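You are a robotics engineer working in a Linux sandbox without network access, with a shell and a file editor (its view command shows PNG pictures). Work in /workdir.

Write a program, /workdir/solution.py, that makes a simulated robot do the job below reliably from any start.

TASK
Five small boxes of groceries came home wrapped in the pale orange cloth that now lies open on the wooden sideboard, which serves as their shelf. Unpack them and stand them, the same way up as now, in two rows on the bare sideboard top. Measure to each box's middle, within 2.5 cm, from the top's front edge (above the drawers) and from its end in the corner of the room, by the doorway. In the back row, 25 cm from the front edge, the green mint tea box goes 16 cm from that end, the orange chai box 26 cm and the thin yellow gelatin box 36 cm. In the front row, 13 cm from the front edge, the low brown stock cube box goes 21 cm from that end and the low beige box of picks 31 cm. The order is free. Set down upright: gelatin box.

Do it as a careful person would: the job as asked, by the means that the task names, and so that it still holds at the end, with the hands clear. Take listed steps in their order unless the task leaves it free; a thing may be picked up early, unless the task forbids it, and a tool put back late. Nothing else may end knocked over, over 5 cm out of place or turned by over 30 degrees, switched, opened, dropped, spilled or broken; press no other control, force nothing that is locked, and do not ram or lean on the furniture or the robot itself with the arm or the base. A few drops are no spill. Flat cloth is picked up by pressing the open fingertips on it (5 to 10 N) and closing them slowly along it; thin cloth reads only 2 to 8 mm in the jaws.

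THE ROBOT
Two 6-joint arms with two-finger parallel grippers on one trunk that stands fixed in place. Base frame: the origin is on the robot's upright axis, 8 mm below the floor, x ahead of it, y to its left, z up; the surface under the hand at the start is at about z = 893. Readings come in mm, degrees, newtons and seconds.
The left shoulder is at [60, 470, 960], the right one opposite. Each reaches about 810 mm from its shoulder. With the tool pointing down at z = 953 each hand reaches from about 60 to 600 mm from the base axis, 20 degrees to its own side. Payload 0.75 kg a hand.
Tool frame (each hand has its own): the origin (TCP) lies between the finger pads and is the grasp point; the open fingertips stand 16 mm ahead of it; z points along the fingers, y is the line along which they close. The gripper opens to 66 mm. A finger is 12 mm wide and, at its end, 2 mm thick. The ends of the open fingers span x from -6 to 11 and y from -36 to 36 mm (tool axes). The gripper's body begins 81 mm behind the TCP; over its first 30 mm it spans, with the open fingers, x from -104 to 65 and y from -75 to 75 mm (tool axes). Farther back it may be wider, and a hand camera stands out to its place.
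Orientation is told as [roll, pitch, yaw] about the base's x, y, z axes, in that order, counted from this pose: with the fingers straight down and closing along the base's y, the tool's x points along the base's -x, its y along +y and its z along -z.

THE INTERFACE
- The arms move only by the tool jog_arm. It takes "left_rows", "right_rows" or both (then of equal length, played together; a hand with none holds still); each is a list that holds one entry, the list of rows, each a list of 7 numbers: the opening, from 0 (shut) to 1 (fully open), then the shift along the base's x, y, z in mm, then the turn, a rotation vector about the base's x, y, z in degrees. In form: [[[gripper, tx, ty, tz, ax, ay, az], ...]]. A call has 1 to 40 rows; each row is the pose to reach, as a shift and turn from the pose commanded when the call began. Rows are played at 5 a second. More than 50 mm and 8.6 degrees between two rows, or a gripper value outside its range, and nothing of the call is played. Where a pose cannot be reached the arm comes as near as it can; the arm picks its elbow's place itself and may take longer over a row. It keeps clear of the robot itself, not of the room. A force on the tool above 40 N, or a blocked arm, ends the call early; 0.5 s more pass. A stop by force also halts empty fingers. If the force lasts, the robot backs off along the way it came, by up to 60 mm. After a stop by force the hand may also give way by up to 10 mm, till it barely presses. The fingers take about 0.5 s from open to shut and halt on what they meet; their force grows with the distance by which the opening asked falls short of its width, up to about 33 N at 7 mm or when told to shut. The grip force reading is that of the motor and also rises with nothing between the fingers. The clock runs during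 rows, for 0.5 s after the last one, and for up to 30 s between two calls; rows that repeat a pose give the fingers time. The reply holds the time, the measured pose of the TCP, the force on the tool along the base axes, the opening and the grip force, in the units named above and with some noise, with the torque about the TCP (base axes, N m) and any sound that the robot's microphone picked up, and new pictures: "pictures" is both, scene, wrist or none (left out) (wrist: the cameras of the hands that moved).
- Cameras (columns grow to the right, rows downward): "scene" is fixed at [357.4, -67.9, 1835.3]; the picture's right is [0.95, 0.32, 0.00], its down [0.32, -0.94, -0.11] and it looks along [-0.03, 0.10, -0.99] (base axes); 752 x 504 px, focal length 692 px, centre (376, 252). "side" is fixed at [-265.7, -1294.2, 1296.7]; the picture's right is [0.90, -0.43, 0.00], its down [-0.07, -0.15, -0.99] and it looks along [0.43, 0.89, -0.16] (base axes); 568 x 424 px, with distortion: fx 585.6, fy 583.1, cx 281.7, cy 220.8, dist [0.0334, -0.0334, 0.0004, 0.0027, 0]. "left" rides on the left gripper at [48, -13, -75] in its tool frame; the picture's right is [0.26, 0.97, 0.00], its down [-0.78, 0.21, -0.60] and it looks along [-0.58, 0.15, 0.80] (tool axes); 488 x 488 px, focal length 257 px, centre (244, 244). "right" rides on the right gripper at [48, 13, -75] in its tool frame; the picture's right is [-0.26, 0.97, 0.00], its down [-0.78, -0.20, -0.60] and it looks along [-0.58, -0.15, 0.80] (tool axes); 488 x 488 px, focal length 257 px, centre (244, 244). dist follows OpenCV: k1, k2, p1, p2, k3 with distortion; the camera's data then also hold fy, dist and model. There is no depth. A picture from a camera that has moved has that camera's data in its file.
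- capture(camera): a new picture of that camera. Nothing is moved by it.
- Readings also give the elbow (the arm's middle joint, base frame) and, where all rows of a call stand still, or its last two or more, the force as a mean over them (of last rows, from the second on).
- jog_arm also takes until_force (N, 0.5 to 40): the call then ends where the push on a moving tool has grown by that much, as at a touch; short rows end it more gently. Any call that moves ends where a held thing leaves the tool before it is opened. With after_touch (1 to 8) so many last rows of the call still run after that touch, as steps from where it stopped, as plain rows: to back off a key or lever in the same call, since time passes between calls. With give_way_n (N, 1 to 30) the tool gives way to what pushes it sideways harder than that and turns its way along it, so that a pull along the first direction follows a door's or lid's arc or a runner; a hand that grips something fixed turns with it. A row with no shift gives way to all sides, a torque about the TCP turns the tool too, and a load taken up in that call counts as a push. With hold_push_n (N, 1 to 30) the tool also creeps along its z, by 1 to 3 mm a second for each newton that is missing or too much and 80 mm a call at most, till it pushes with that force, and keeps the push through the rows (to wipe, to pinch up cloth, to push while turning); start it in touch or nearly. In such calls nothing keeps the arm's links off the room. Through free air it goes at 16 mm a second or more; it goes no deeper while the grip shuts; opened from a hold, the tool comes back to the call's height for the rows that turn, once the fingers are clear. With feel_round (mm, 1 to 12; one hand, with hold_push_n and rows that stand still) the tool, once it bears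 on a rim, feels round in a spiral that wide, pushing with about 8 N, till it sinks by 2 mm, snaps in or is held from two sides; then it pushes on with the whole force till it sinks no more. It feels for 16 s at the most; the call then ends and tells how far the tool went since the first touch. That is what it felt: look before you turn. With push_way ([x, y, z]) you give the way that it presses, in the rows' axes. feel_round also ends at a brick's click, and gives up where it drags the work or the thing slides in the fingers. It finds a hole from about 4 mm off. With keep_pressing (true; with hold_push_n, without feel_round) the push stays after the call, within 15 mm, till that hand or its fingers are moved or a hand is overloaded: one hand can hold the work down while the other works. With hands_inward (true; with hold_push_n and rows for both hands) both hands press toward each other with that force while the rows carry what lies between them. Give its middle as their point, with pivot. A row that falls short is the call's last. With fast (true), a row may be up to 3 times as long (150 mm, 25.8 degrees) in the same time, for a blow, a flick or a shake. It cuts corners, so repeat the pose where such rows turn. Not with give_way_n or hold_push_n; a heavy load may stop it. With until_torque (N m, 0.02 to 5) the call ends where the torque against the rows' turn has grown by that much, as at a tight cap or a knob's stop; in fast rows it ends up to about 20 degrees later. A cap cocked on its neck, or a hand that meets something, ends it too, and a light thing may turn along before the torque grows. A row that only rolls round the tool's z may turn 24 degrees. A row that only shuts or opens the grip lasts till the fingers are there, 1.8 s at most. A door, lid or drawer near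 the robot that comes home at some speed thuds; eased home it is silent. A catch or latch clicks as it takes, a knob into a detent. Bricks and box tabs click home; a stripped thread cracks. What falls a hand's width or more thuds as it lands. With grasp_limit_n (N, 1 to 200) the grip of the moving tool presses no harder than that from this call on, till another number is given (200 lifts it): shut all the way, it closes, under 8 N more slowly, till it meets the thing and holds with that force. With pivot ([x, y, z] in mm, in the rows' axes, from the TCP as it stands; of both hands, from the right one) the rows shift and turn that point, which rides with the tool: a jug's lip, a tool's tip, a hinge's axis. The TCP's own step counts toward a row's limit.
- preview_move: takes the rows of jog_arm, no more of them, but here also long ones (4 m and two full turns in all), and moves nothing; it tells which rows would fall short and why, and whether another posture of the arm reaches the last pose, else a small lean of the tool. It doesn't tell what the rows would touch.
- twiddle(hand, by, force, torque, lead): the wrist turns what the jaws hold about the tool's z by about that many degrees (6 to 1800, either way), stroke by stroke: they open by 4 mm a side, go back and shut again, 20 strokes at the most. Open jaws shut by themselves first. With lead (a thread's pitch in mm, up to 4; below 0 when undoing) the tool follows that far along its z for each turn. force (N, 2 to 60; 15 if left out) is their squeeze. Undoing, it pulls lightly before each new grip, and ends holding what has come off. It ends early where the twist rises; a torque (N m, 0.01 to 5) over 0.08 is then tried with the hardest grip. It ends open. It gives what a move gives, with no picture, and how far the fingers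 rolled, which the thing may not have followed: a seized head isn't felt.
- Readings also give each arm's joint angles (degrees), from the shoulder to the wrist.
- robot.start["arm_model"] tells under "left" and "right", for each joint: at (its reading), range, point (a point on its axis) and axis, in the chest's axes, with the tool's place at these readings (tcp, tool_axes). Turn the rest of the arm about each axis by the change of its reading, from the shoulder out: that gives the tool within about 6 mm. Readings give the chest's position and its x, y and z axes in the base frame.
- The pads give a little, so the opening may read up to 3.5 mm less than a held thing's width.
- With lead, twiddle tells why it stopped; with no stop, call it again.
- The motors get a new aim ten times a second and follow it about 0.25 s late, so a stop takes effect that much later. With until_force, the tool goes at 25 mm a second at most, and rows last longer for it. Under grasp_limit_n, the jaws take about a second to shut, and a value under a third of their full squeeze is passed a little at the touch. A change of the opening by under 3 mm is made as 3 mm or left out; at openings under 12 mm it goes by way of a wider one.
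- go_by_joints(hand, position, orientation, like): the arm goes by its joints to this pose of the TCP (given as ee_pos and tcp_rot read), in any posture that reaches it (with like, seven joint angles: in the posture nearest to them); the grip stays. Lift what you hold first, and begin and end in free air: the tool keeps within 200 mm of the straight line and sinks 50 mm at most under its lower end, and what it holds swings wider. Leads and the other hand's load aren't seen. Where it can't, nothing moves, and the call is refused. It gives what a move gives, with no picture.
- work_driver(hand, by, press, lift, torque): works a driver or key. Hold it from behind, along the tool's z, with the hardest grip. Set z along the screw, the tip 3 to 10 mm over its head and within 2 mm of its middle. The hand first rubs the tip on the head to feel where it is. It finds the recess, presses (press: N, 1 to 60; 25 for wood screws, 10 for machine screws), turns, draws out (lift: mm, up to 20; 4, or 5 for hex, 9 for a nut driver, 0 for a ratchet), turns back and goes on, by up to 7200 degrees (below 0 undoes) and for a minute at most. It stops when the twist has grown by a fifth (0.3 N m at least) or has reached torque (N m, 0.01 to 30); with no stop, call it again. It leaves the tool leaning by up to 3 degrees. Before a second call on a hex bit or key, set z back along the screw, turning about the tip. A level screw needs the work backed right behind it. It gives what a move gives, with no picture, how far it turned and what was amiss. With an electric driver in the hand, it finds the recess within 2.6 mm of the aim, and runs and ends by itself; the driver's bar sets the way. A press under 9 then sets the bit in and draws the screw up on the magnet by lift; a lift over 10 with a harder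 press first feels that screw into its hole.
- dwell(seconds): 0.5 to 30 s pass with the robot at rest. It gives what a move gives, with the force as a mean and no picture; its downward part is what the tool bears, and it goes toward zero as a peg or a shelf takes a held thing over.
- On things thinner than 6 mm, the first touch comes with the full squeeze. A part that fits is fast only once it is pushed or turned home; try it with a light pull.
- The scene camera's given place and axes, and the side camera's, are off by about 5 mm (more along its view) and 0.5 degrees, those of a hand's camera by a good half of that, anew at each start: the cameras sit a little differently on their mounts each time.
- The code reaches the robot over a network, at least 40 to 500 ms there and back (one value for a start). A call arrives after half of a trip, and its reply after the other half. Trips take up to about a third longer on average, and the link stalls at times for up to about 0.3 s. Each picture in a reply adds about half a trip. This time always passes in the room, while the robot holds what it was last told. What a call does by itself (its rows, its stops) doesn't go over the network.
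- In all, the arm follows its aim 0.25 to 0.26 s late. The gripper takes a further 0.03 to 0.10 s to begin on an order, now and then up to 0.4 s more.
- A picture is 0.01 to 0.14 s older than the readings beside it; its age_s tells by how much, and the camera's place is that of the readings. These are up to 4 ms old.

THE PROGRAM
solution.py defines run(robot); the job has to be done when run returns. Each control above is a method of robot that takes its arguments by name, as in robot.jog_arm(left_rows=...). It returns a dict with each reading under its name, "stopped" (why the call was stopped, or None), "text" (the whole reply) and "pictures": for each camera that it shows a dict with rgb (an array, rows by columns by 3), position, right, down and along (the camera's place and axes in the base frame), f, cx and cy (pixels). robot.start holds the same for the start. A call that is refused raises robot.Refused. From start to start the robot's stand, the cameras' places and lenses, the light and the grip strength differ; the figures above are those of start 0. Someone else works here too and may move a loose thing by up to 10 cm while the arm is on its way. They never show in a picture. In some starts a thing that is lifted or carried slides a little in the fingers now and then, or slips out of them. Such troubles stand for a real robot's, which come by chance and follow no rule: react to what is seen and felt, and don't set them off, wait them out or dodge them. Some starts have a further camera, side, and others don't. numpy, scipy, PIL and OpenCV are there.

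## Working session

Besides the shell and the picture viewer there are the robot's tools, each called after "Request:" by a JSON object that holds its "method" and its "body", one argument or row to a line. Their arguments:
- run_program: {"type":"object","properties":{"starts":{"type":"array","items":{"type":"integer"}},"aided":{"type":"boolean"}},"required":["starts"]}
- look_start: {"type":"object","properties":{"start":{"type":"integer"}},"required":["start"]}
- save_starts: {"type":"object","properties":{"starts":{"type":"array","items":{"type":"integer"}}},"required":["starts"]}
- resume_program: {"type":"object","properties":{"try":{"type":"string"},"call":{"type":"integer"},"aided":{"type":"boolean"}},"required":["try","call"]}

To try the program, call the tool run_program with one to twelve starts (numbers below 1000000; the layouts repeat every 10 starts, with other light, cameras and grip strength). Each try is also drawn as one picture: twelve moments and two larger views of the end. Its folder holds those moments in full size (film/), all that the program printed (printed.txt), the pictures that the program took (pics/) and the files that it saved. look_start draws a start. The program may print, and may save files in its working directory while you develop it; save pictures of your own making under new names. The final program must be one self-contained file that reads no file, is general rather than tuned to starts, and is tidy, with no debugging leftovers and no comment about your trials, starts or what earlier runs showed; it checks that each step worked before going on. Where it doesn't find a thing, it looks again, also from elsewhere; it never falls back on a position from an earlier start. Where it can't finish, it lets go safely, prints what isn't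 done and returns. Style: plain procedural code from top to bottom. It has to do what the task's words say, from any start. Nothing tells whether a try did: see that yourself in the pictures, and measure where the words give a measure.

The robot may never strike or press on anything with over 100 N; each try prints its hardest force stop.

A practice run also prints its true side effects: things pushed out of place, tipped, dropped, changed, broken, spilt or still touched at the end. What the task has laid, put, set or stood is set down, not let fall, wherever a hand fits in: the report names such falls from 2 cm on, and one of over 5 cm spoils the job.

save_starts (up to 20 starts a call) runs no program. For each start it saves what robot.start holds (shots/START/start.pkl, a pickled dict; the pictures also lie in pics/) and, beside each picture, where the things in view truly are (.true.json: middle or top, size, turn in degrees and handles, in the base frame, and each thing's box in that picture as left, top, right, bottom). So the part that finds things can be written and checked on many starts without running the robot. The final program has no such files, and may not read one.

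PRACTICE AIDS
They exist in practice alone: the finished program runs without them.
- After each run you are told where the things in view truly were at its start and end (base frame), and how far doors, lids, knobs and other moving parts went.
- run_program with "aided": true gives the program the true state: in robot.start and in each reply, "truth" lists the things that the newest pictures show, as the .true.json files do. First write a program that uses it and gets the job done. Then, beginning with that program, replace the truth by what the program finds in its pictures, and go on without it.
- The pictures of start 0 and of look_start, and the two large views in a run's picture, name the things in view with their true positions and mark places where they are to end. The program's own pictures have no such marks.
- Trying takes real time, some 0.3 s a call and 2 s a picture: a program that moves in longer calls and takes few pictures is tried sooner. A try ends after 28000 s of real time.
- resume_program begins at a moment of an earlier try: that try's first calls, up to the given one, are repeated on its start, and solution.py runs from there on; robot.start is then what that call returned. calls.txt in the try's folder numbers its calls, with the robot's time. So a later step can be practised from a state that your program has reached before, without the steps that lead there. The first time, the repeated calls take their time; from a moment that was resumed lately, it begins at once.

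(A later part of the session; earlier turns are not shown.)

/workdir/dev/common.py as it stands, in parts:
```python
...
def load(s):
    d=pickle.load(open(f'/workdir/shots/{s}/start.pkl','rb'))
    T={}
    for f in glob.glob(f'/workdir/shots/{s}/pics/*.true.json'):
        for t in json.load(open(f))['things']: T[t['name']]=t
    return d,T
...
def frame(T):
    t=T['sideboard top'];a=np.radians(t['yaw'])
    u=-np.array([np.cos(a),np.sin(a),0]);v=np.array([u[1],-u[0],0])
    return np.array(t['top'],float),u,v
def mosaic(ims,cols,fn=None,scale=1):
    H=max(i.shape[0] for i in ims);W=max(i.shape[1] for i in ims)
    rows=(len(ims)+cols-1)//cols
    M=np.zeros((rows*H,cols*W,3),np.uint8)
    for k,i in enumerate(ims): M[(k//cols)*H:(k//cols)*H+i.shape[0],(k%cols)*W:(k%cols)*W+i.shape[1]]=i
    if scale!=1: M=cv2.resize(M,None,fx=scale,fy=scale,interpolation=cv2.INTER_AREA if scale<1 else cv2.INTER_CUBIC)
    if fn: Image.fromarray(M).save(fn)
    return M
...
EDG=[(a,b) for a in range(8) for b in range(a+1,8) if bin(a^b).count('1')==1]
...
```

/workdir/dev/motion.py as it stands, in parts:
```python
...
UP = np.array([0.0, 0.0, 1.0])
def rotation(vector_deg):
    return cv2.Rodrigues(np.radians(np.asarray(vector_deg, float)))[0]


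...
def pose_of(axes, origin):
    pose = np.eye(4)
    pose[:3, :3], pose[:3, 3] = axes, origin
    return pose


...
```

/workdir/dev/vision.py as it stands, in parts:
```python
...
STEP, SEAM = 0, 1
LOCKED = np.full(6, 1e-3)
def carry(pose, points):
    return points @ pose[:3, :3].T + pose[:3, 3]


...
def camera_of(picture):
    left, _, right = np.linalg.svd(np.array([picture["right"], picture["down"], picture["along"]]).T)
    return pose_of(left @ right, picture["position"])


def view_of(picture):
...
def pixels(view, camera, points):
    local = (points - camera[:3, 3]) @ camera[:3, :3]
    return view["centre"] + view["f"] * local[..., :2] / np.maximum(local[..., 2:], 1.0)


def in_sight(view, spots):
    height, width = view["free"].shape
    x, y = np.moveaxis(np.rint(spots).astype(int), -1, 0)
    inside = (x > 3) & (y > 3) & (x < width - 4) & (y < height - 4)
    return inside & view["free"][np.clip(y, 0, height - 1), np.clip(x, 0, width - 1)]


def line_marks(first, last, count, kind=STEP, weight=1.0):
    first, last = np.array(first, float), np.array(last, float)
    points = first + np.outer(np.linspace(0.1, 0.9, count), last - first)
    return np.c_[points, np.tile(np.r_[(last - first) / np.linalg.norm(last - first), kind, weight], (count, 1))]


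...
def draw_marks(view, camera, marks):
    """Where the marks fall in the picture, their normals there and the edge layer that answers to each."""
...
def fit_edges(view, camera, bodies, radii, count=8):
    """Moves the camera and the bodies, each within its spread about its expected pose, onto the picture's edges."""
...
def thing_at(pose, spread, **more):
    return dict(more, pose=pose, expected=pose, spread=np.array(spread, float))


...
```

View /workdir/v/a.png

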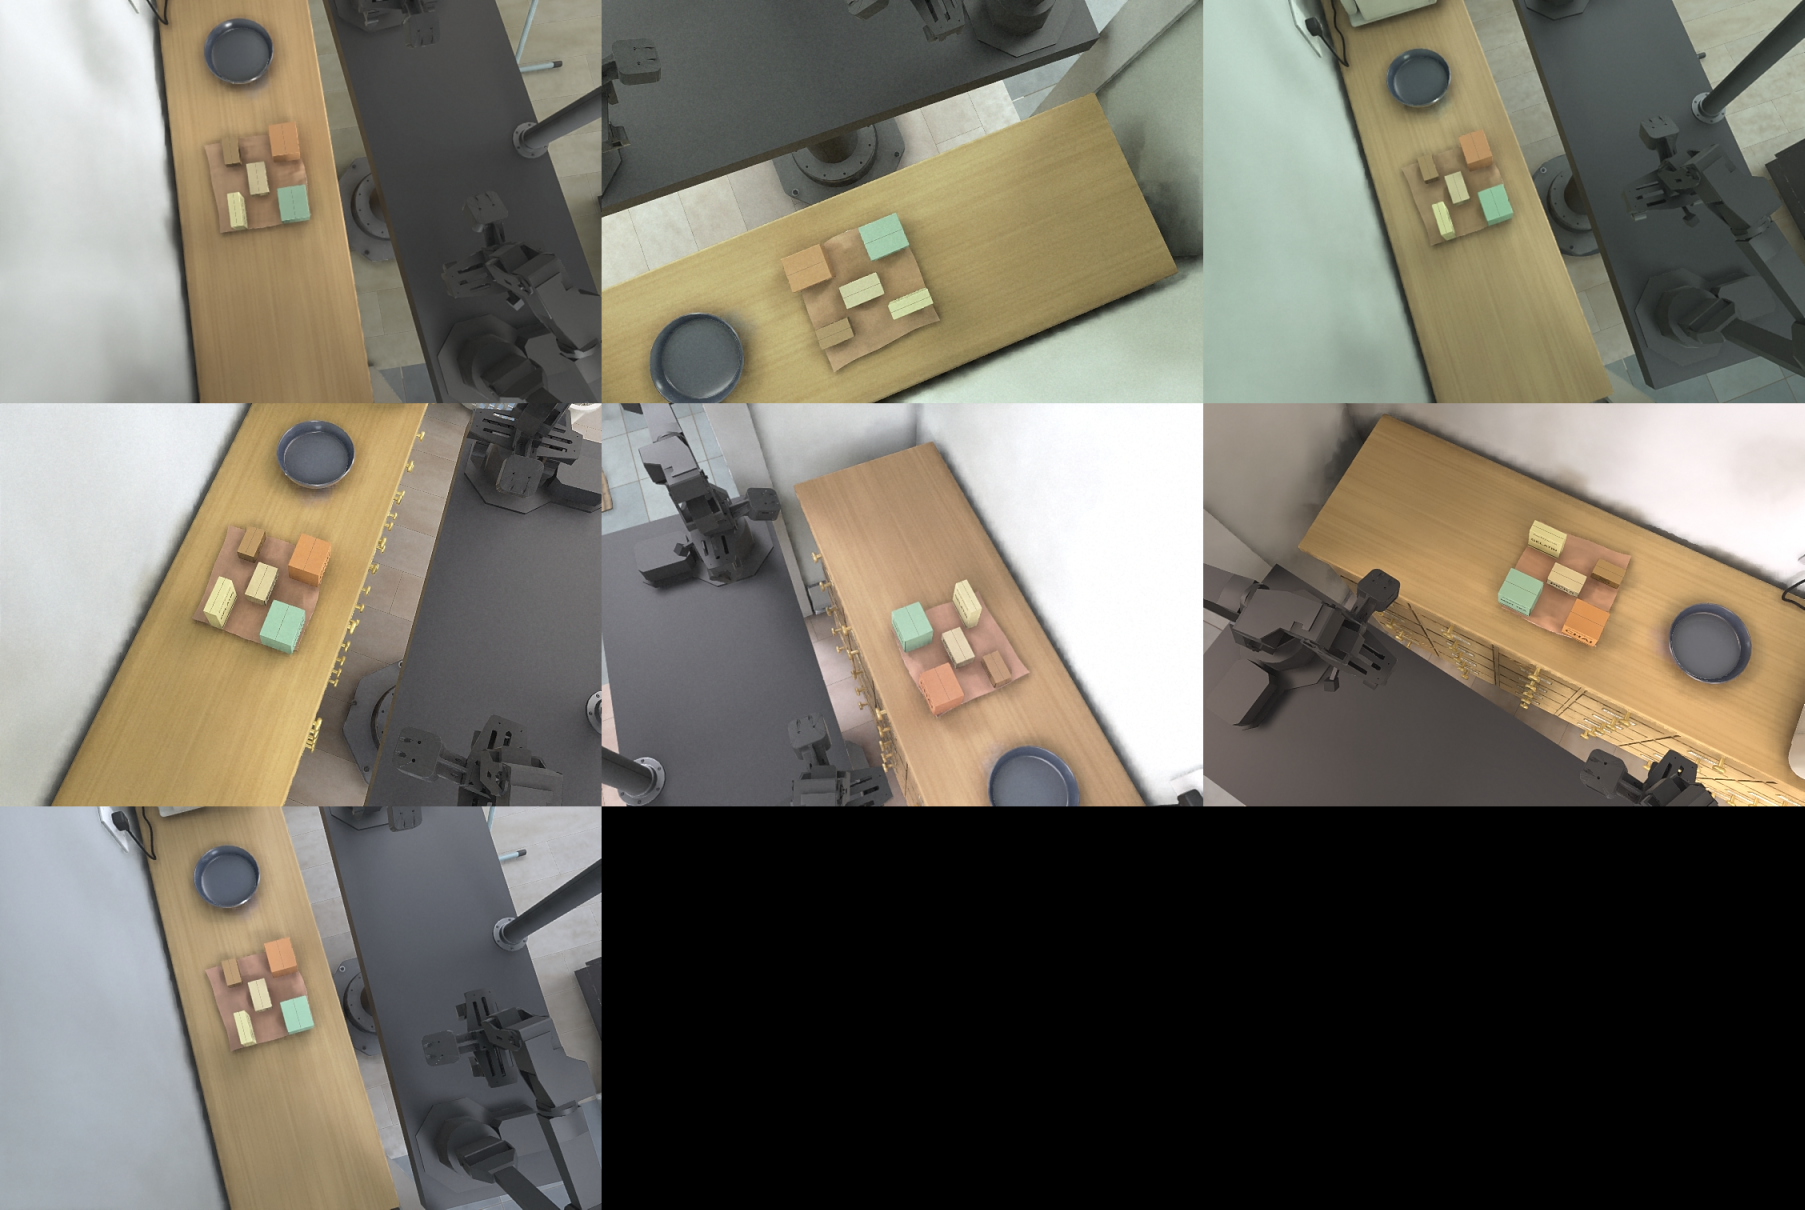

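```bash
cd /workdir/dev; python - <<'E'
from common import *
ims=[]
for tg in ('survey','mid','goal'):
  for s in (11,12,17,18):
    T,L=pickle.load(open(f'../runs/007_start{s}/log.pkl','rb'))
    for tag,h,tool,q,r in L:
        if tag==tg: ims.append(r['pictures'][h]['rgb'])
mosaic(ims,4,'../v/a.png',0.9)
E
```

```text
(no output)
```

View /workdir/v/a.png

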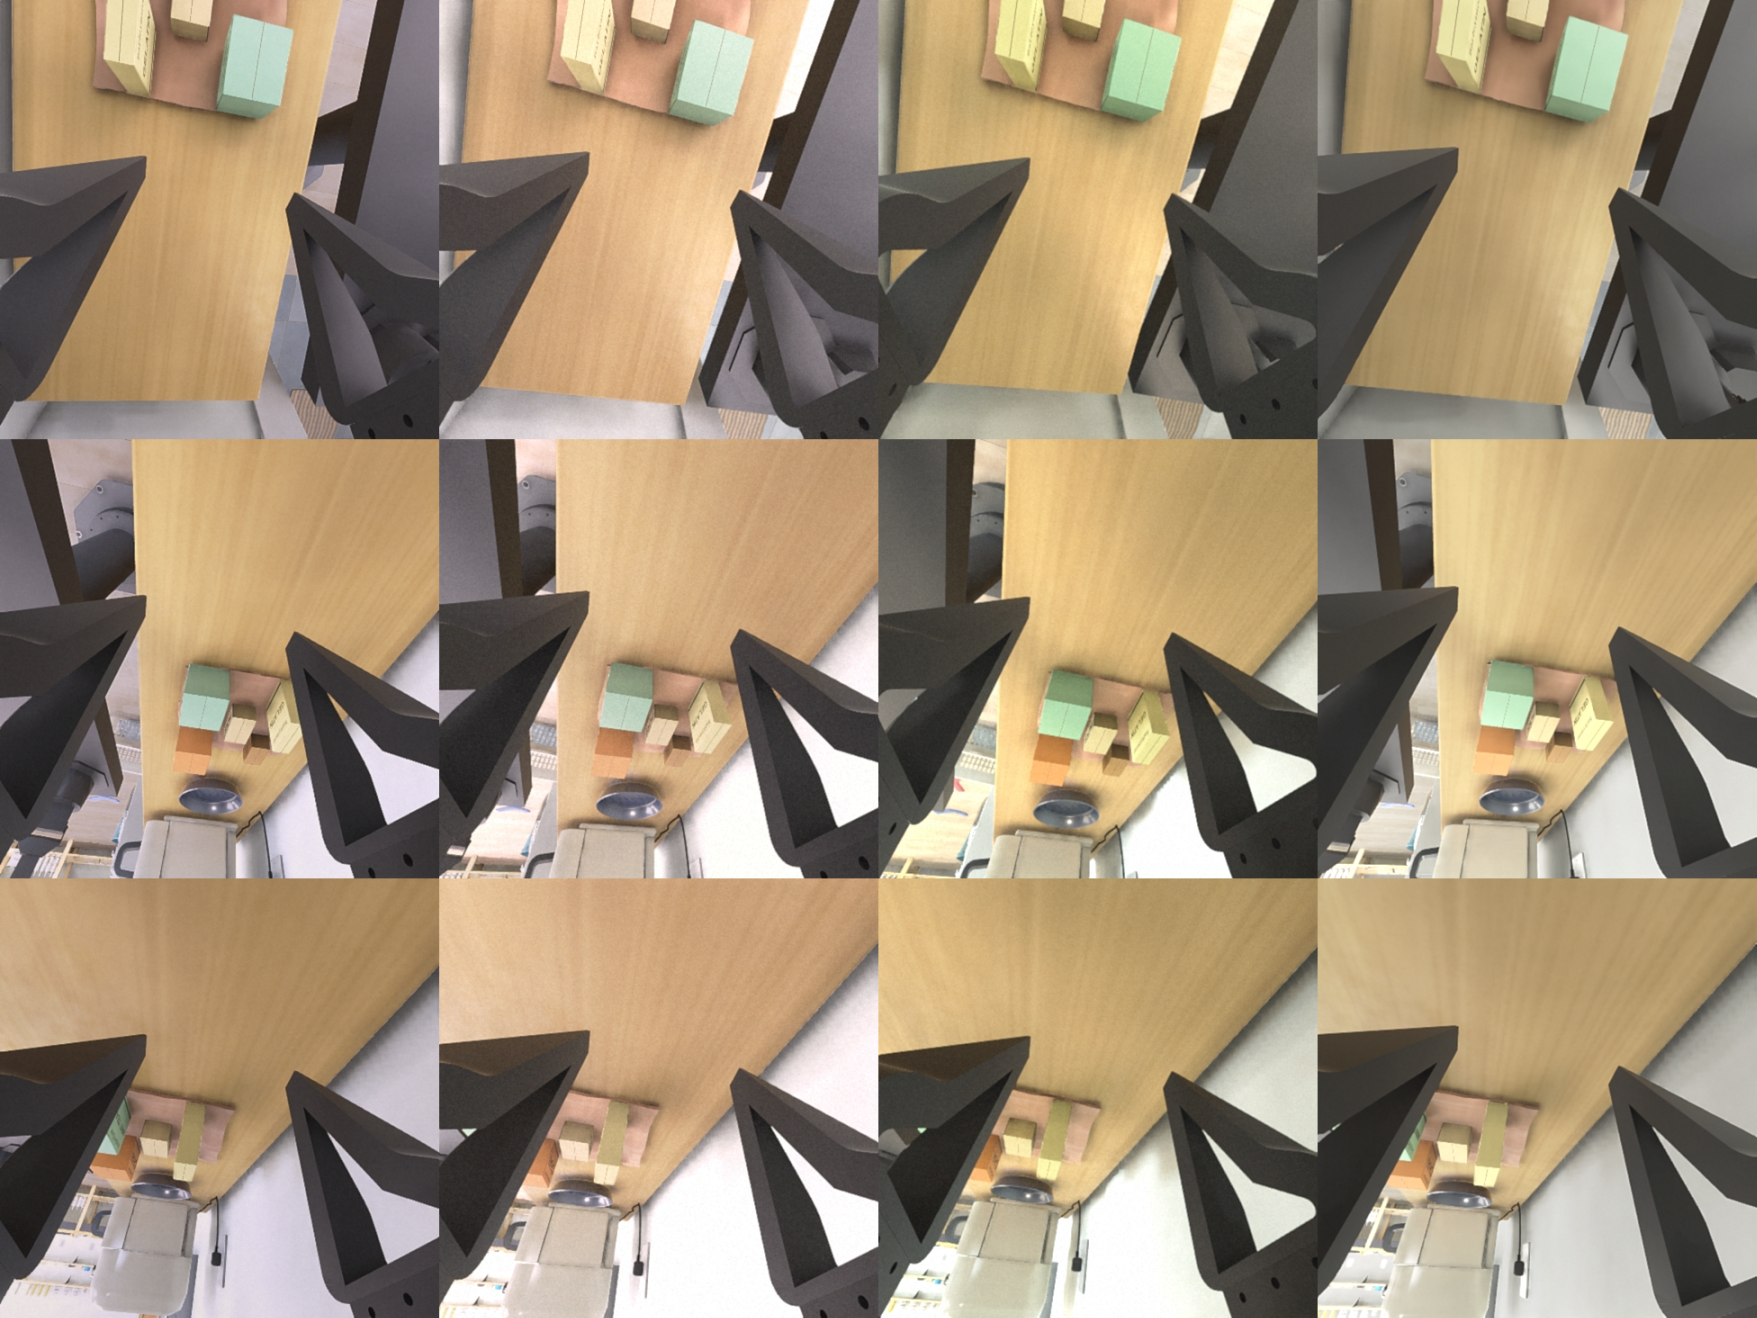

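```bash
cd /workdir/dev; sed -i '/camera\["dbg"\]/d' vision.py
cat >> common.py <<'E'
NAMES={'mint':'mint tea box','chai':'chai box','gelatin':'gelatin box','stock':'stock cubes box','picks':'picks box'}
def table_pose(T):
    c,u,v=frame(T);P=np.eye(4);P[:3,:3]=np.stack([v,u,[0,0,1]],1);P[:3,3]=c+u*670.5-v*182.5;return P
def true_pose(t):
    a=np.radians(t['yaw']);P=np.eye(4);P[:2,:2]=[[np.cos(a),-np.sin(a)],[np.sin(a),np.cos(a)]];P[:3,3]=t['centre'];return P
def logs():
    for run,ss in (('006',(10,13,16)),('007',(11,12,17,18))):
        for s in ss: yield (s,)+pickle.load(open(f'/workdir/runs/{run}_start{s}/log.pkl','rb'))
def scenes():
    for s,T,L in logs():
        for tag,h,tool,q,r in L:
            if tag=='park' and 'scene' in r['pictures']: yield f'p{s}',r['pictures']['scene'],T
    for s in range(20):
        d,T=load(s);yield f's{s}',d['pictures']['scene'],T
E
python - <<'E'
from common import *
from vision import *
np.set_printoptions(precision=2,suppress=True,linewidth=200)
for n,p,T in scenes():
    if n=='p10': print(T['mint tea box'],T.keys())
    v=view_of(p);C=camera_of(p);TP=table_pose(T)
    def col(P):
        q=pixels(v,C,P);q=np.rint(q[in_sight(v,q)]).astype(int);return np.median(v['colour'][q[:,1],q[:,0]],0)
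    g=np.mgrid[30:340:10,-800:-100:10].reshape(2,-1).T;w=col(carry(TP,np.c_[g,0*g[:,0]]))
    out=[]
    for k,nm in NAMES.items():
        if nm not in T: out.append(np.zeros(3));continue
        t=T[nm];g=np.mgrid[-.3:.31:.1,-.25:.26:.1,.5:.6:1].reshape(3,-1).T*t['size']
        out.append(col(carry(true_pose(t),g))-w)
    print(n,w,*out)
E
```

```text
{'name': 'mint tea box', 'centre': [394.0, 25.0, 928.0], 'size': [70.0, 60.0, 60.0], 'yaw': 84.0, 'tilt': 0, 'foot_top_z': [898.0, 958.0]} dict_keys(['mint tea box', 'sideboard top', 'chai box', 'gelatin box', 'stock cubes box', 'picks box', 'microfibre cloth', 'batteries drawer', 'matches drawer', 'key dish', 'bulbs drawer', 'tealights drawer'])
p10 [4.95 0.31 0.35] [ 0.18 -0.65 -0.17] [0.1  0.2  0.04] [ 0.34 -0.27 -0.04] [-0.   -0.01 -0.02] [ 0.27 -0.19 -0.09]
p13 [5.03 0.19 0.4 ] [ 0.23 -0.57 -0.22] [ 0.11  0.13 -0.02] [ 0.3  -0.28 -0.1 ] [ 0.03  0.02 -0.05] [ 0.29 -0.23 -0.14]
p16 [4.96 0.14 0.35] [ 0.22 -0.66 -0.12] [0.09 0.28 0.04] [ 0.33 -0.24  0.01] [0.01 0.04 0.01] [ 0.28 -0.15 -0.07]
p11 [5.06 0.31 0.45] [ 0.25 -0.69 -0.28] [0.08 0.27 0.02] [ 0.33 -0.26 -0.13] [ 0.02  0.07 -0.05] [ 0.3  -0.19 -0.17]
p12 [5.12 0.36 0.25] [ 0.21 -0.66 -0.11] [ 0.09  0.21 -0.01] [ 0.3  -0.26 -0.03] [ 0.02  0.04 -0.03] [ 0.27 -0.21 -0.09]
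p17 [5.   0.4  0.43] [ 0.22 -0.67 -0.2 ] [0.06 0.31 0.14] [ 0.3  -0.26 -0.02] [-0.    0.07  0.05] [ 0.29 -0.16 -0.09]
p18 [5.04 0.25 0.28] [ 0.29 -0.66 -0.15] [0.15 0.29 0.04] [ 0.37 -0.25 -0.02] [0.08 0.08 0.01] [ 0.36 -0.17 -0.09]
s0 [4.9  0.25 0.26] [ 0.07 -0.69 -0.14] [ 0.15  0.24 -0.04] [ 0.3  -0.24 -0.05] [ 0.04  0.07 -0.06] [ 0.19 -0.16 -0.11]
s1 [5.2  0.45 0.43] [ 0.08 -0.61 -0.1 ] [ 0.05  0.22 -0.05] [ 0.24 -0.27 -0.07] [-0.01  0.09 -0.07] [ 0.18 -0.16 -0.1 ]
s2 [4.98 0.41 0.36] [ 0.2  -0.72 -0.14] [ 0.15  0.26 -0.04] [ 0.28 -0.26 -0.03] [ 0.09  0.06 -0.05] [ 0.33 -0.21 -0.11]
s3 [5.01 0.43 0.39] [ 0.21 -0.64 -0.15] [ 0.25  0.18 -0.08] [ 0.29 -0.25 -0.07] [ 0.13  0.04 -0.09] [ 0.34 -0.18 -0.14]
s4 [5.06 0.44 0.36] [ 0.12 -0.76 -0.12] [0.05 0.24 0.  ] [ 0.24 -0.29 -0.02] [-0.04  0.07 -0.02] [ 0.21 -0.22 -0.09]
s5 [4.96 0.44 0.41] [ 0.13 -0.67 -0.15] [-0.01  0.22  0.04] [ 0.27 -0.29 -0.02] [-0.02  0.01 -0.  ] [ 0.23 -0.2  -0.08]
s6 [5.02 0.44 0.4 ] [ 0.12 -0.69 -0.17] [0.05 0.09 0.04] [ 0.18 -0.33 -0.04] [-0.01 -0.03  0.  ] [ 0.22 -0.27 -0.12]
s7 [5.   0.46 0.25] [ 0.15 -0.66 -0.16] [ 0.06  0.26 -0.  ] [ 0.24 -0.24 -0.04] [-0.09  0.05 -0.04] [ 0.19 -0.16 -0.1 ]
s8 [4.92 0.3  0.43] [ 0.27 -0.66 -0.14] [0.21 0.31 0.  ] [ 0.39 -0.23 -0.03] [ 0.14  0.08 -0.02] [ 0.38 -0.14 -0.1 ]
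s9 [4.84 0.37 0.38] [ 0.17 -0.71 -0.16] [0.07 0.18 0.04] [ 0.27 -0.32 -0.02] [-0.05 -0.06  0.  ] [ 0.22 -0.24 -0.09]
s10 [4.92 0.31 0.34] [ 0.15 -0.67 -0.16] [0.07 0.18 0.03] [ 0.32 -0.28 -0.03] [ 0.02 -0.02 -0.01] [ 0.28 -0.19 -0.09]
s11 [5.03 0.31 0.45] [ 0.21 -0.7  -0.26] [0.06 0.29 0.03] [ 0.36 -0.25 -0.11] [ 0.04  0.06 -0.04] [ 0.33 -0.19 -0.16]
s12 [5.11 0.36 0.25] [ 0.19 -0.69 -0.09] [ 0.05  0.25 -0.01] [ 0.31 -0.26 -0.03] [-0.    0.04 -0.03] [ 0.26 -0.21 -0.07]
s13 [5.02 0.18 0.4 ] [ 0.23 -0.57 -0.21] [ 0.13  0.13 -0.01] [ 0.29 -0.27 -0.09] [ 0.06  0.02 -0.05] [ 0.31 -0.22 -0.15]
s14 [5.01 0.49 0.32] [ 0.11 -0.7  -0.14] [ 0.03  0.29 -0.02] [ 0.25 -0.26 -0.03] [-0.06  0.03 -0.04] [ 0.18 -0.17 -0.11]
s15 [5.01 0.2  0.36] [ 0.15 -0.74 -0.18] [0.08 0.26 0.04] [ 0.25 -0.26 -0.05] [-0.03  0.06 -0.01] [ 0.24 -0.19 -0.1 ]
s16 [4.94 0.14 0.35] [ 0.13 -0.66 -0.11] [0.09 0.28 0.04] [ 0.29 -0.24  0.01] [-0.01  0.04  0.02] [ 0.23 -0.15 -0.06]
s17 [5.   0.4  0.43] [ 0.17 -0.68 -0.21] [0.08 0.31 0.14] [ 0.25 -0.26 -0.02] [-0.01  0.05  0.04] [ 0.26 -0.15 -0.09]
s18 [4.97 0.24 0.28] [ 0.23 -0.66 -0.15] [0.19 0.29 0.04] [ 0.37 -0.23 -0.01] [0.08 0.07 0.01] [ 0.33 -0.14 -0.08]
s19 [4.96 0.35 0.38] [ 0.17 -0.65 -0.14] [ 0.13  0.24 -0.05] [ 0.39 -0.26 -0.06] [ 0.05  0.   -0.05] [ 0.29 -0.19 -0.12]
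```

```bash
cd /workdir/dev; cat > survey.py <<'E'
from vision import *

TOP_HEIGHT, TOP_DEPTH = 893.0, 365.0
# size in mm; lid colour as it differs from the wood's; goal from the top's end and from its front edge
BOXES = {
    "mint tea": dict(size=(70, 60, 60), tint=(0.19, -0.67, -0.16), goal=(160, 250)),
    "gelatin": dict(size=(70, 25, 80), tint=(0.30, -0.26, -0.04), goal=(360, 250)),
    "chai": dict(size=(70, 60, 60), tint=(0.09, 0.24, 0.02), goal=(260, 250)),
    "stock cube": dict(size=(60, 35, 30), tint=(0.02, 0.04, -0.03), goal=(210, 130)),
    "picks": dict(size=(70, 40, 30), tint=(0.27, -0.19, -0.10), goal=(310, 130)),
}
TINT_SPREAD = np.array([0.12, 0.08, 0.08])


def standing(x, y, z, yaw):
    return pose_of(rotation(UP * yaw), (x, y, z))


def yaw_of(pose):
    return np.degrees(np.arctan2(pose[1, 0], pose[0, 0]))


def grid(xs, ys, z):
    return np.stack(np.broadcast_arrays(np.array(xs, float)[:, None], np.array(ys, float), float(z)), -1)


def colours_at(view, camera, points):
    spots = pixels(view, camera, points).astype(np.float32)
    colours = cv2.remap(view["colour"], spots, None, cv2.INTER_LINEAR)
    return np.ma.array(colours, mask=np.repeat(~in_sight(view, spots)[..., None], 3, -1))


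def warmth_steps(view, camera, points):
    """How much more like wood the picture gets along the grid's first axis."""
    colours = colours_at(view, camera, points)
    warmth = colours[..., 1] + colours[..., 2]
    steps = warmth[4:] - warmth[:-4]
    return np.pad(np.ma.median(steps, 1).filled(0) * (steps.count(1) > 8), 2)


def top_body(end):
    last = 600 if end is None else end
    marks = [line_marks((x, -500, 0), (x, last, 0), 40) for x in (0, TOP_DEPTH)]
    if end is not None:
        marks.append(line_marks((0, end, 0), (TOP_DEPTH, end, 0), 16))
    return thing_at(np.eye(4), LOCKED, marks=np.vstack(marks))


def find_top(view, camera):
    """The top's frame in the base frame: x from the front edge to the wall, y toward the end in the corner."""
    xs, span, trials = np.arange(100, 900, 2), int(TOP_DEPTH / 2), []
    for yaw in np.arange(-20, 20.1, 0.5):
        steps = warmth_steps(view, camera, carry(standing(0, 0, TOP_HEIGHT, yaw), grid(xs, range(-250, 450, 10), 0)))
        both = ndimage.maximum_filter1d(np.clip(steps, 0, 0.15), 7)[:-span] - steps[span:]
        trials.append((both.max(), yaw, xs[both.argmax()]))
    _, yaw, front = max(trials)
    top = standing(0, 0, TOP_HEIGHT, yaw) @ standing(front, 0, 0, 0)
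    eye = thing_at(np.linalg.inv(top) @ camera, [12, 1, 9, 0.3, 0.3, 1])
    eye, (edges,) = fit_edges(view, eye, [top_body(None)], (5, 4, 3, 2.5, 2))
    return (camera @ np.linalg.inv(eye["pose"])) if edges["match"] > 0.25 else None


def find_end(view, camera):
    ys = np.arange(150, 900, 2)
    steps = warmth_steps(view, camera, grid(range(20, 350, 8), ys, 0).transpose(1, 0, 2))
    near = np.arange(steps.argmin() - 2, steps.argmin() + 3).clip(0, len(ys) - 1)
    return np.average(ys[near], weights=steps[near] ** 2) if steps.min() < -0.2 else None


def lid_trials(view, camera, wood, box, end):
    """The likeliest poses of a box on the top, by its lid's outline, seam and colour."""
    length, width, height = box["size"]
    middle = np.array([TOP_DEPTH / 2, (end - 350) / 2, height + 3])
    trials = []
    for yaw in range(0, 180, 6):
        turn = standing(*middle, yaw)
        reach = np.abs(turn[:2, :2].T) @ [TOP_DEPTH / 2, (end + 350) / 2] + 40
        points = carry(turn, grid(np.arange(-reach[0], reach[0], 2), np.arange(-reach[1], reach[1], 2), 0))
        spots = pixels(view, camera, points).astype(np.float32)
        lines = np.c_[[middle] * 3, turn[:3, [0, 1, 0]].T, [STEP, STEP, SEAM]]
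        sides, ends, seam = (cv2.remap(view["edges"][layer], spots, None, cv2.INTER_LINEAR)
                             for layer in draw_marks(view, camera, lines)[2])
        sides, seam = (cv2.blur(layer, (1, int(0.4 * length))) for layer in (sides, seam))
        ends = cv2.blur(ends, (int(0.4 * width), 1))
        score = 1.5 * seam
        for sign in (-1, 1):
            score += np.roll(sides, sign * round(width / 4), 1) + np.roll(ends, sign * round(length / 4), 0)
        colours = cv2.remap(view["colour"], spots, None, cv2.INTER_LINEAR)
        odd = np.minimum(np.linalg.norm((colours - wood - box["tint"]) / TINT_SPREAD, axis=2), 6)
        score -= 0.3 * cv2.blur(odd, (int(0.4 * width), int(0.4 * length)))
        score[(np.abs(points - middle)[..., :2] > [TOP_DEPTH / 2, (end + 350) / 2]).any(-1)] = -9
        for _ in range(3):
            row, column = np.unravel_index(score.argmax(), score.shape)
            trials.append((score[row, column], *points[row, column, :2], yaw))
            score[max(row - 6, 0):row + 7, max(column - 6, 0):column + 7] = -9
    best = []
    for _, x, y, yaw in sorted(trials, reverse=True):
        if len(best) < 5 and all(np.hypot(x - pose[0, 3], y - pose[1, 3]) > 8 for pose in best):
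            best.append(standing(x, y, height / 2 + 3, yaw))
    return best


def wood_of(view, camera):
    return np.ma.median(colours_at(view, camera, grid(range(30, 340, 8), range(-250, 450, 8), 0)), (0, 1)).filled(0)


def tint_miss(view, camera, wood, box):
    length, width, height = box["size"]
    lid = grid(np.linspace(-0.4, 0.4, 9) * length, np.array([-0.35, -0.2, 0.2, 0.35]) * width, height / 2)
    colours = colours_at(view, camera, carry(box["pose"], lid))
    return np.linalg.norm(((colours - wood - box["tint"]) / TINT_SPREAD).filled(1.5), axis=2).clip(0, 8).mean()


def gap_between(box, other):
    """The free space between two upright boxes, seen from above; below zero where they overlap."""
    axes = np.vstack([box["pose"][:2, :2].T, other["pose"][:2, :2].T])
    widths = sum(np.abs(axes @ each["pose"][:2, :2]) @ each["size"][:2] for each in (box, other))
    return (np.abs(axes @ (other["pose"] - box["pose"])[:2, 3]) - widths / 2).max()


def find_boxes(view, camera, end):
    wood, eye, trials = wood_of(view, camera), thing_at(camera, LOCKED), []
    for name, box in BOXES.items():
        for pose in lid_trials(view, camera, wood, box, end):
            trial, = fit_edges(view, eye, [thing_at(pose, [4, 4, 1, 0.1, 0.1, 6], name=name, **box)], (3, 2.5, 2, 2))[1]
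            trial["merit"] = trial["match"] - 0.06 * tint_miss(view, camera, wood, trial)
            trials.append(trial)
    found = {}
    for trial in sorted(trials, key=lambda trial: -trial["merit"]):
        if trial["name"] not in found and all(gap_between(trial, other) > -6 for other in found.values()):
            found[trial["name"]] = trial
    return found, trials
E
cat > t_survey.py <<'E'
from common import *
from survey import *
import time,sys
np.set_printoptions(precision=1,suppress=True,linewidth=200)
FULL={'mint tea':'mint tea box','chai':'chai box','gelatin':'gelatin box','stock cube':'stock cubes box','picks':'picks box'}
for n,p,T in scenes():
    if n[0] not in sys.argv[1]: continue
    t0=time.time();v=view_of(p);C=camera_of(p);TP=table_pose(T)
    top=find_top(v,C)
    if top is None: print(n,'no top');continue
    cam=np.linalg.inv(top)@C;end=find_end(v,cam)
    found,trials=find_boxes(v,cam,end or 600)
    out=[];errs=[]
    for k,b in found.items():
        if FULL[k] not in T: continue
        tp=np.linalg.inv(TP)@true_pose(T[FULL[k]]);e=b['pose'][:3,3]-tp[:3,3];errs.append(e)
    off=np.median(errs,0)
    for k,b in found.items():
        if FULL[k] not in T: continue
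        tp=np.linalg.inv(TP)@true_pose(T[FULL[k]]);e=b['pose'][:3,3]-tp[:3,3]-off
        alt=max([t['merit'] for t in trials if t['name']==k and all(gap_between(t,o)>-6 for o in found.values())]+[-1])
        out.append('%s %.0f %.0f° m%.2f/%.2f'%(k[:3],np.linalg.norm(e[:2]),(yaw_of(b['pose'])-yaw_of(tp)+90)%180-90,b['merit'],alt))
    print(n,'dx %.1f'%off[0],'end',end and round(end-off[1],1),'dz %.1f'%((top@[180,0,0,1])[2]-TP[2,3]),'|',' | '.join(sorted(out)),'%.1fs'%(time.time()-t0))
E
python t_survey.py ps
```

```text
p10 dx -0.9 end None dz 1.1 | cha 1 1° m0.55/0.22 | gel 1 -0° m0.70/-1.00 | min 0 0° m0.69/-1.00 | pic 0 1° m0.63/-1.00 | sto 0 -0° m0.37/0.23 6.0s
p13 dx -3.1 end -0.1 dz -15.7 | cha 0 -1° m0.46/0.19 | gel 0 0° m0.70/-1.00 | min 1 -0° m0.62/-0.13 | pic 0 -0° m0.67/-1.00 | sto 1 0° m0.55/0.31 6.0s
p16 dx -2.2 end None dz 0.7 | cha 1 -1° m0.60/0.17 | gel 1 -0° m0.66/0.10 | min 0 -0° m0.75/-1.00 | pic 0 -0° m0.65/-1.00 | sto 1 0° m0.45/0.25 6.2s
p11 dx -0.7 end None dz -0.7 | cha 1 -0° m0.63/-1.00 | gel 1 0° m0.66/0.06 | min 0 0° m0.65/-1.00 | pic 1 1° m0.60/-1.00 | sto 0 1° m0.59/0.13 6.2s
p12 dx 0.7 end -1.9 dz 0.2 | cha 0 0° m0.51/-1.00 | gel 0 -1° m0.63/-1.00 | min 1 -1° m0.70/-1.00 | pic 0 -0° m0.68/-1.00 | sto 1 -1° m0.47/0.25 5.9s
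p17 dx 1.8 end -3.7 dz 2.1 | cha 1 0° m0.52/0.20 | gel 2 -0° m0.64/0.33 | min 1 0° m0.68/-1.00 | pic 0 0° m0.71/-1.00 | sto 0 0° m0.56/0.24 6.1s
p18 dx -2.5 end None dz 8.0 | cha 1 -0° m0.61/0.24 | gel 1 0° m0.69/0.13 | min 1 -0° m0.68/-1.00 | pic 0 1° m0.67/0.18 | sto 1 0° m0.42/0.18 6.1s
s0 dx -0.9 end 3.2 dz 4.5 | cha 21 1° m0.33/0.12 | gel 1 -0° m0.69/-1.00 | min 1 0° m0.71/-1.00 | pic 0 -1° m0.72/-0.05 | sto 0 -1° m0.56/0.19 5.8s
s1 dx 110.0 end 7.7 dz -6.5 | cha 4 -2° m0.49/0.23 | gel 4 -3° m0.71/0.13 | min 5 -2° m0.64/-0.11 | pic 0 -2° m0.60/-1.00 | sto 3 -3° m0.56/0.27 5.6s
s2 dx -1.1 end None dz -7.3 | cha 0 0° m0.53/-1.00 | gel 1 -1° m0.65/-1.00 | min 1 0° m0.38/-1.00 | pic 0 0° m0.47/0.20 | sto 1 -0° m0.61/0.33 6.2s
s3 dx -2.2 end 2.6 dz -6.5 | cha 1 0° m0.42/0.28 | gel 0 -0° m0.78/-1.00 | min 1 -0° m0.72/-1.00 | pic 0 0° m0.67/0.20 | sto 1 -0° m0.43/0.21 5.9s
s4 dx -3.4 end -0.1 dz -10.9 | cha 0 -0° m0.48/0.17 | gel 0 -1° m0.71/-0.03 | min 0 1° m0.56/-1.00 | pic 0 1° m0.68/0.03 | sto 0 -0° m0.63/0.19 5.7s
s5 dx -1.8 end 0.1 dz 4.9 | cha 1 0° m0.33/0.29 | gel 1 -0° m0.78/-1.00 | min 1 0° m0.80/-0.11 | pic 0 0° m0.77/-1.00 | sto 0 0° m0.44/0.18 5.7s
s6 dx -3.3 end -4.4 dz -2.9 | cha 0 -0° m0.35/0.32 | gel 0 1° m0.60/0.04 | min 0 1° m0.75/-0.22 | pic 1 -1° m0.55/-0.04 | sto 1 -1° m0.54/0.33 6.6s
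s7 dx -1.1 end None dz -4.0 | cha 1 0° m0.52/-1.00 | gel 0 -1° m0.63/0.05 | min 0 -1° m0.71/-0.10 | pic 0 -1° m0.55/-1.00 | sto 1 0° m0.46/0.28 6.7s
s8 dx -2.3 end None dz -2.7 | cha 1 -0° m0.57/0.19 | gel 1 -0° m0.66/0.15 | min 1 0° m0.77/-0.05 | pic 0 -0° m0.66/0.02 | sto 1 0° m0.46/0.09 6.4s
s9 dx -2.4 end 1.0 dz -3.8 | cha 0 -1° m0.53/0.26 | gel 2 0° m0.59/0.09 | min 0 0° m0.68/-0.01 | pic 0 1° m0.66/0.10 | sto 1 -1° m0.42/0.38 5.6s
s10 dx -0.6 end None dz 0.8 | cha 25 -5° m0.28/0.23 | gel 1 -0° m0.69/-1.00 | min 0 0° m0.68/-0.08 | pic 0 1° m0.64/-1.00 | sto 0 1° m0.35/0.28 6.2s
s11 dx -0.4 end None dz 0.4 | cha 1 0° m0.62/-1.00 | gel 1 0° m0.66/0.05 | min 0 0° m0.66/-1.00 | pic 1 1° m0.61/-0.01 | sto 0 1° m0.56/0.33 6.5s
s12 dx 0.6 end None dz -0.1 | cha 0 -0° m0.51/-1.00 | gel 0 -1° m0.63/-1.00 | min 1 -1° m0.66/-1.00 | pic 0 -1° m0.63/0.14 | sto 1 0° m0.48/0.25 6.4s
s13 dx -3.2 end 0.2 dz -15.7 | cha 0 -1° m0.46/0.18 | gel 0 0° m0.72/-0.04 | min 1 -0° m0.64/-0.14 | pic 0 -0° m0.66/0.13 | sto 1 0° m0.50/0.33 5.9s
s14 dx -2.9 end None dz -8.9 | cha 0 0° m0.54/0.26 | gel 0 -0° m0.70/-1.00 | min 0 0° m0.61/-1.00 | pic 1 0° m0.56/-1.00 | sto 0 -0° m0.46/0.27 6.2s
s15 dx -1.6 end None dz 7.3 | cha 1 -0° m0.60/-0.01 | gel 1 0° m0.68/-1.00 | min 1 0° m0.64/-0.01 | pic 0 1° m0.63/0.11 | sto 0 -0° m0.57/-1.00 6.4s
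s16 dx -2.0 end None dz 1.1 | cha 1 -1° m0.59/0.25 | gel 1 -0° m0.66/0.08 | min 1 -1° m0.73/-0.10 | pic 0 -0° m0.59/0.28 | sto 0 1° m0.45/0.29 6.7s
s17 dx 1.3 end None dz -0.9 | cha 0 0° m0.54/0.15 | gel 1 0° m0.59/0.33 | min 1 0° m0.68/-1.00 | pic 0 0° m0.71/-1.00 | sto 0 -0° m0.58/0.16 6.9s
s18 dx -2.0 end None dz 8.5 | cha 164 -90° m0.24/0.23 | gel 0 0° m0.68/-1.00 | min 1 -0° m0.70/-1.00 | pic 1 2° m0.67/0.00 | sto 1 1° m0.46/0.24 6.0s
s19 dx -1.7 end None dz -3.7 | cha 0 -0° m0.60/0.23 | gel 2 0° m0.73/0.08 | min 1 -1° m0.53/-1.00 | pic 1 0° m0.71/0.26 | sto 0 -0° m0.55/0.18 6.2s
```

```bash
cd /workdir/dev; python - <<'E'
from common import *
from survey import *
def bc(b):
    h=np.array(b['size'])/2;return carry(b['pose'],np.array([[i,j,k] for i in(-1,1) for j in(-1,1) for k in(-1,1)])*h)
def dr(im,v,cam,b,col,sc):
    q=(pixels(v,cam,bc(b))+.5)*sc-.5
    for a,c in EDG:
        if a&1 and c&1: cv2.line(im,tuple((q[a]*16).astype(int)),tuple((q[c]*16).astype(int)),col,1,cv2.LINE_AA,4)
ims=[]
for n,p,T in scenes():
    if n not in('s1','s9','s5','s6','s2','p13'): continue
    v=view_of(p);C=camera_of(p);top=find_top(v,C);cam=np.linalg.inv(top)@C;end=find_end(v,cam)
    found,trials=find_boxes(v,cam,end or 600)
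    im=cv2.resize(p['rgb'],None,fx=2,fy=2,interpolation=cv2.INTER_CUBIC)
    for t in trials:
        if t['merit']>.25 and all(gap_between(t,o)>-6 for o in found.values()): dr(im,v,cam,t,(255,0,0),2)
    for q in pixels(v,cam,top_body(end)['marks'][:,:3]): cv2.circle(im,tuple((q*2).astype(int)),2,(0,0,255),-1)
    c=(pixels(v,cam,found['picks']['pose'][:3,3])*2).astype(int)
    im=np.pad(im,((300,300),(300,300),(0,0)))
    ims.append(im[c[1]:c[1]+600,c[0]:c[0]+600])
mosaic(ims,3,'../v/a.png')
E
```

```text
(no output)
```

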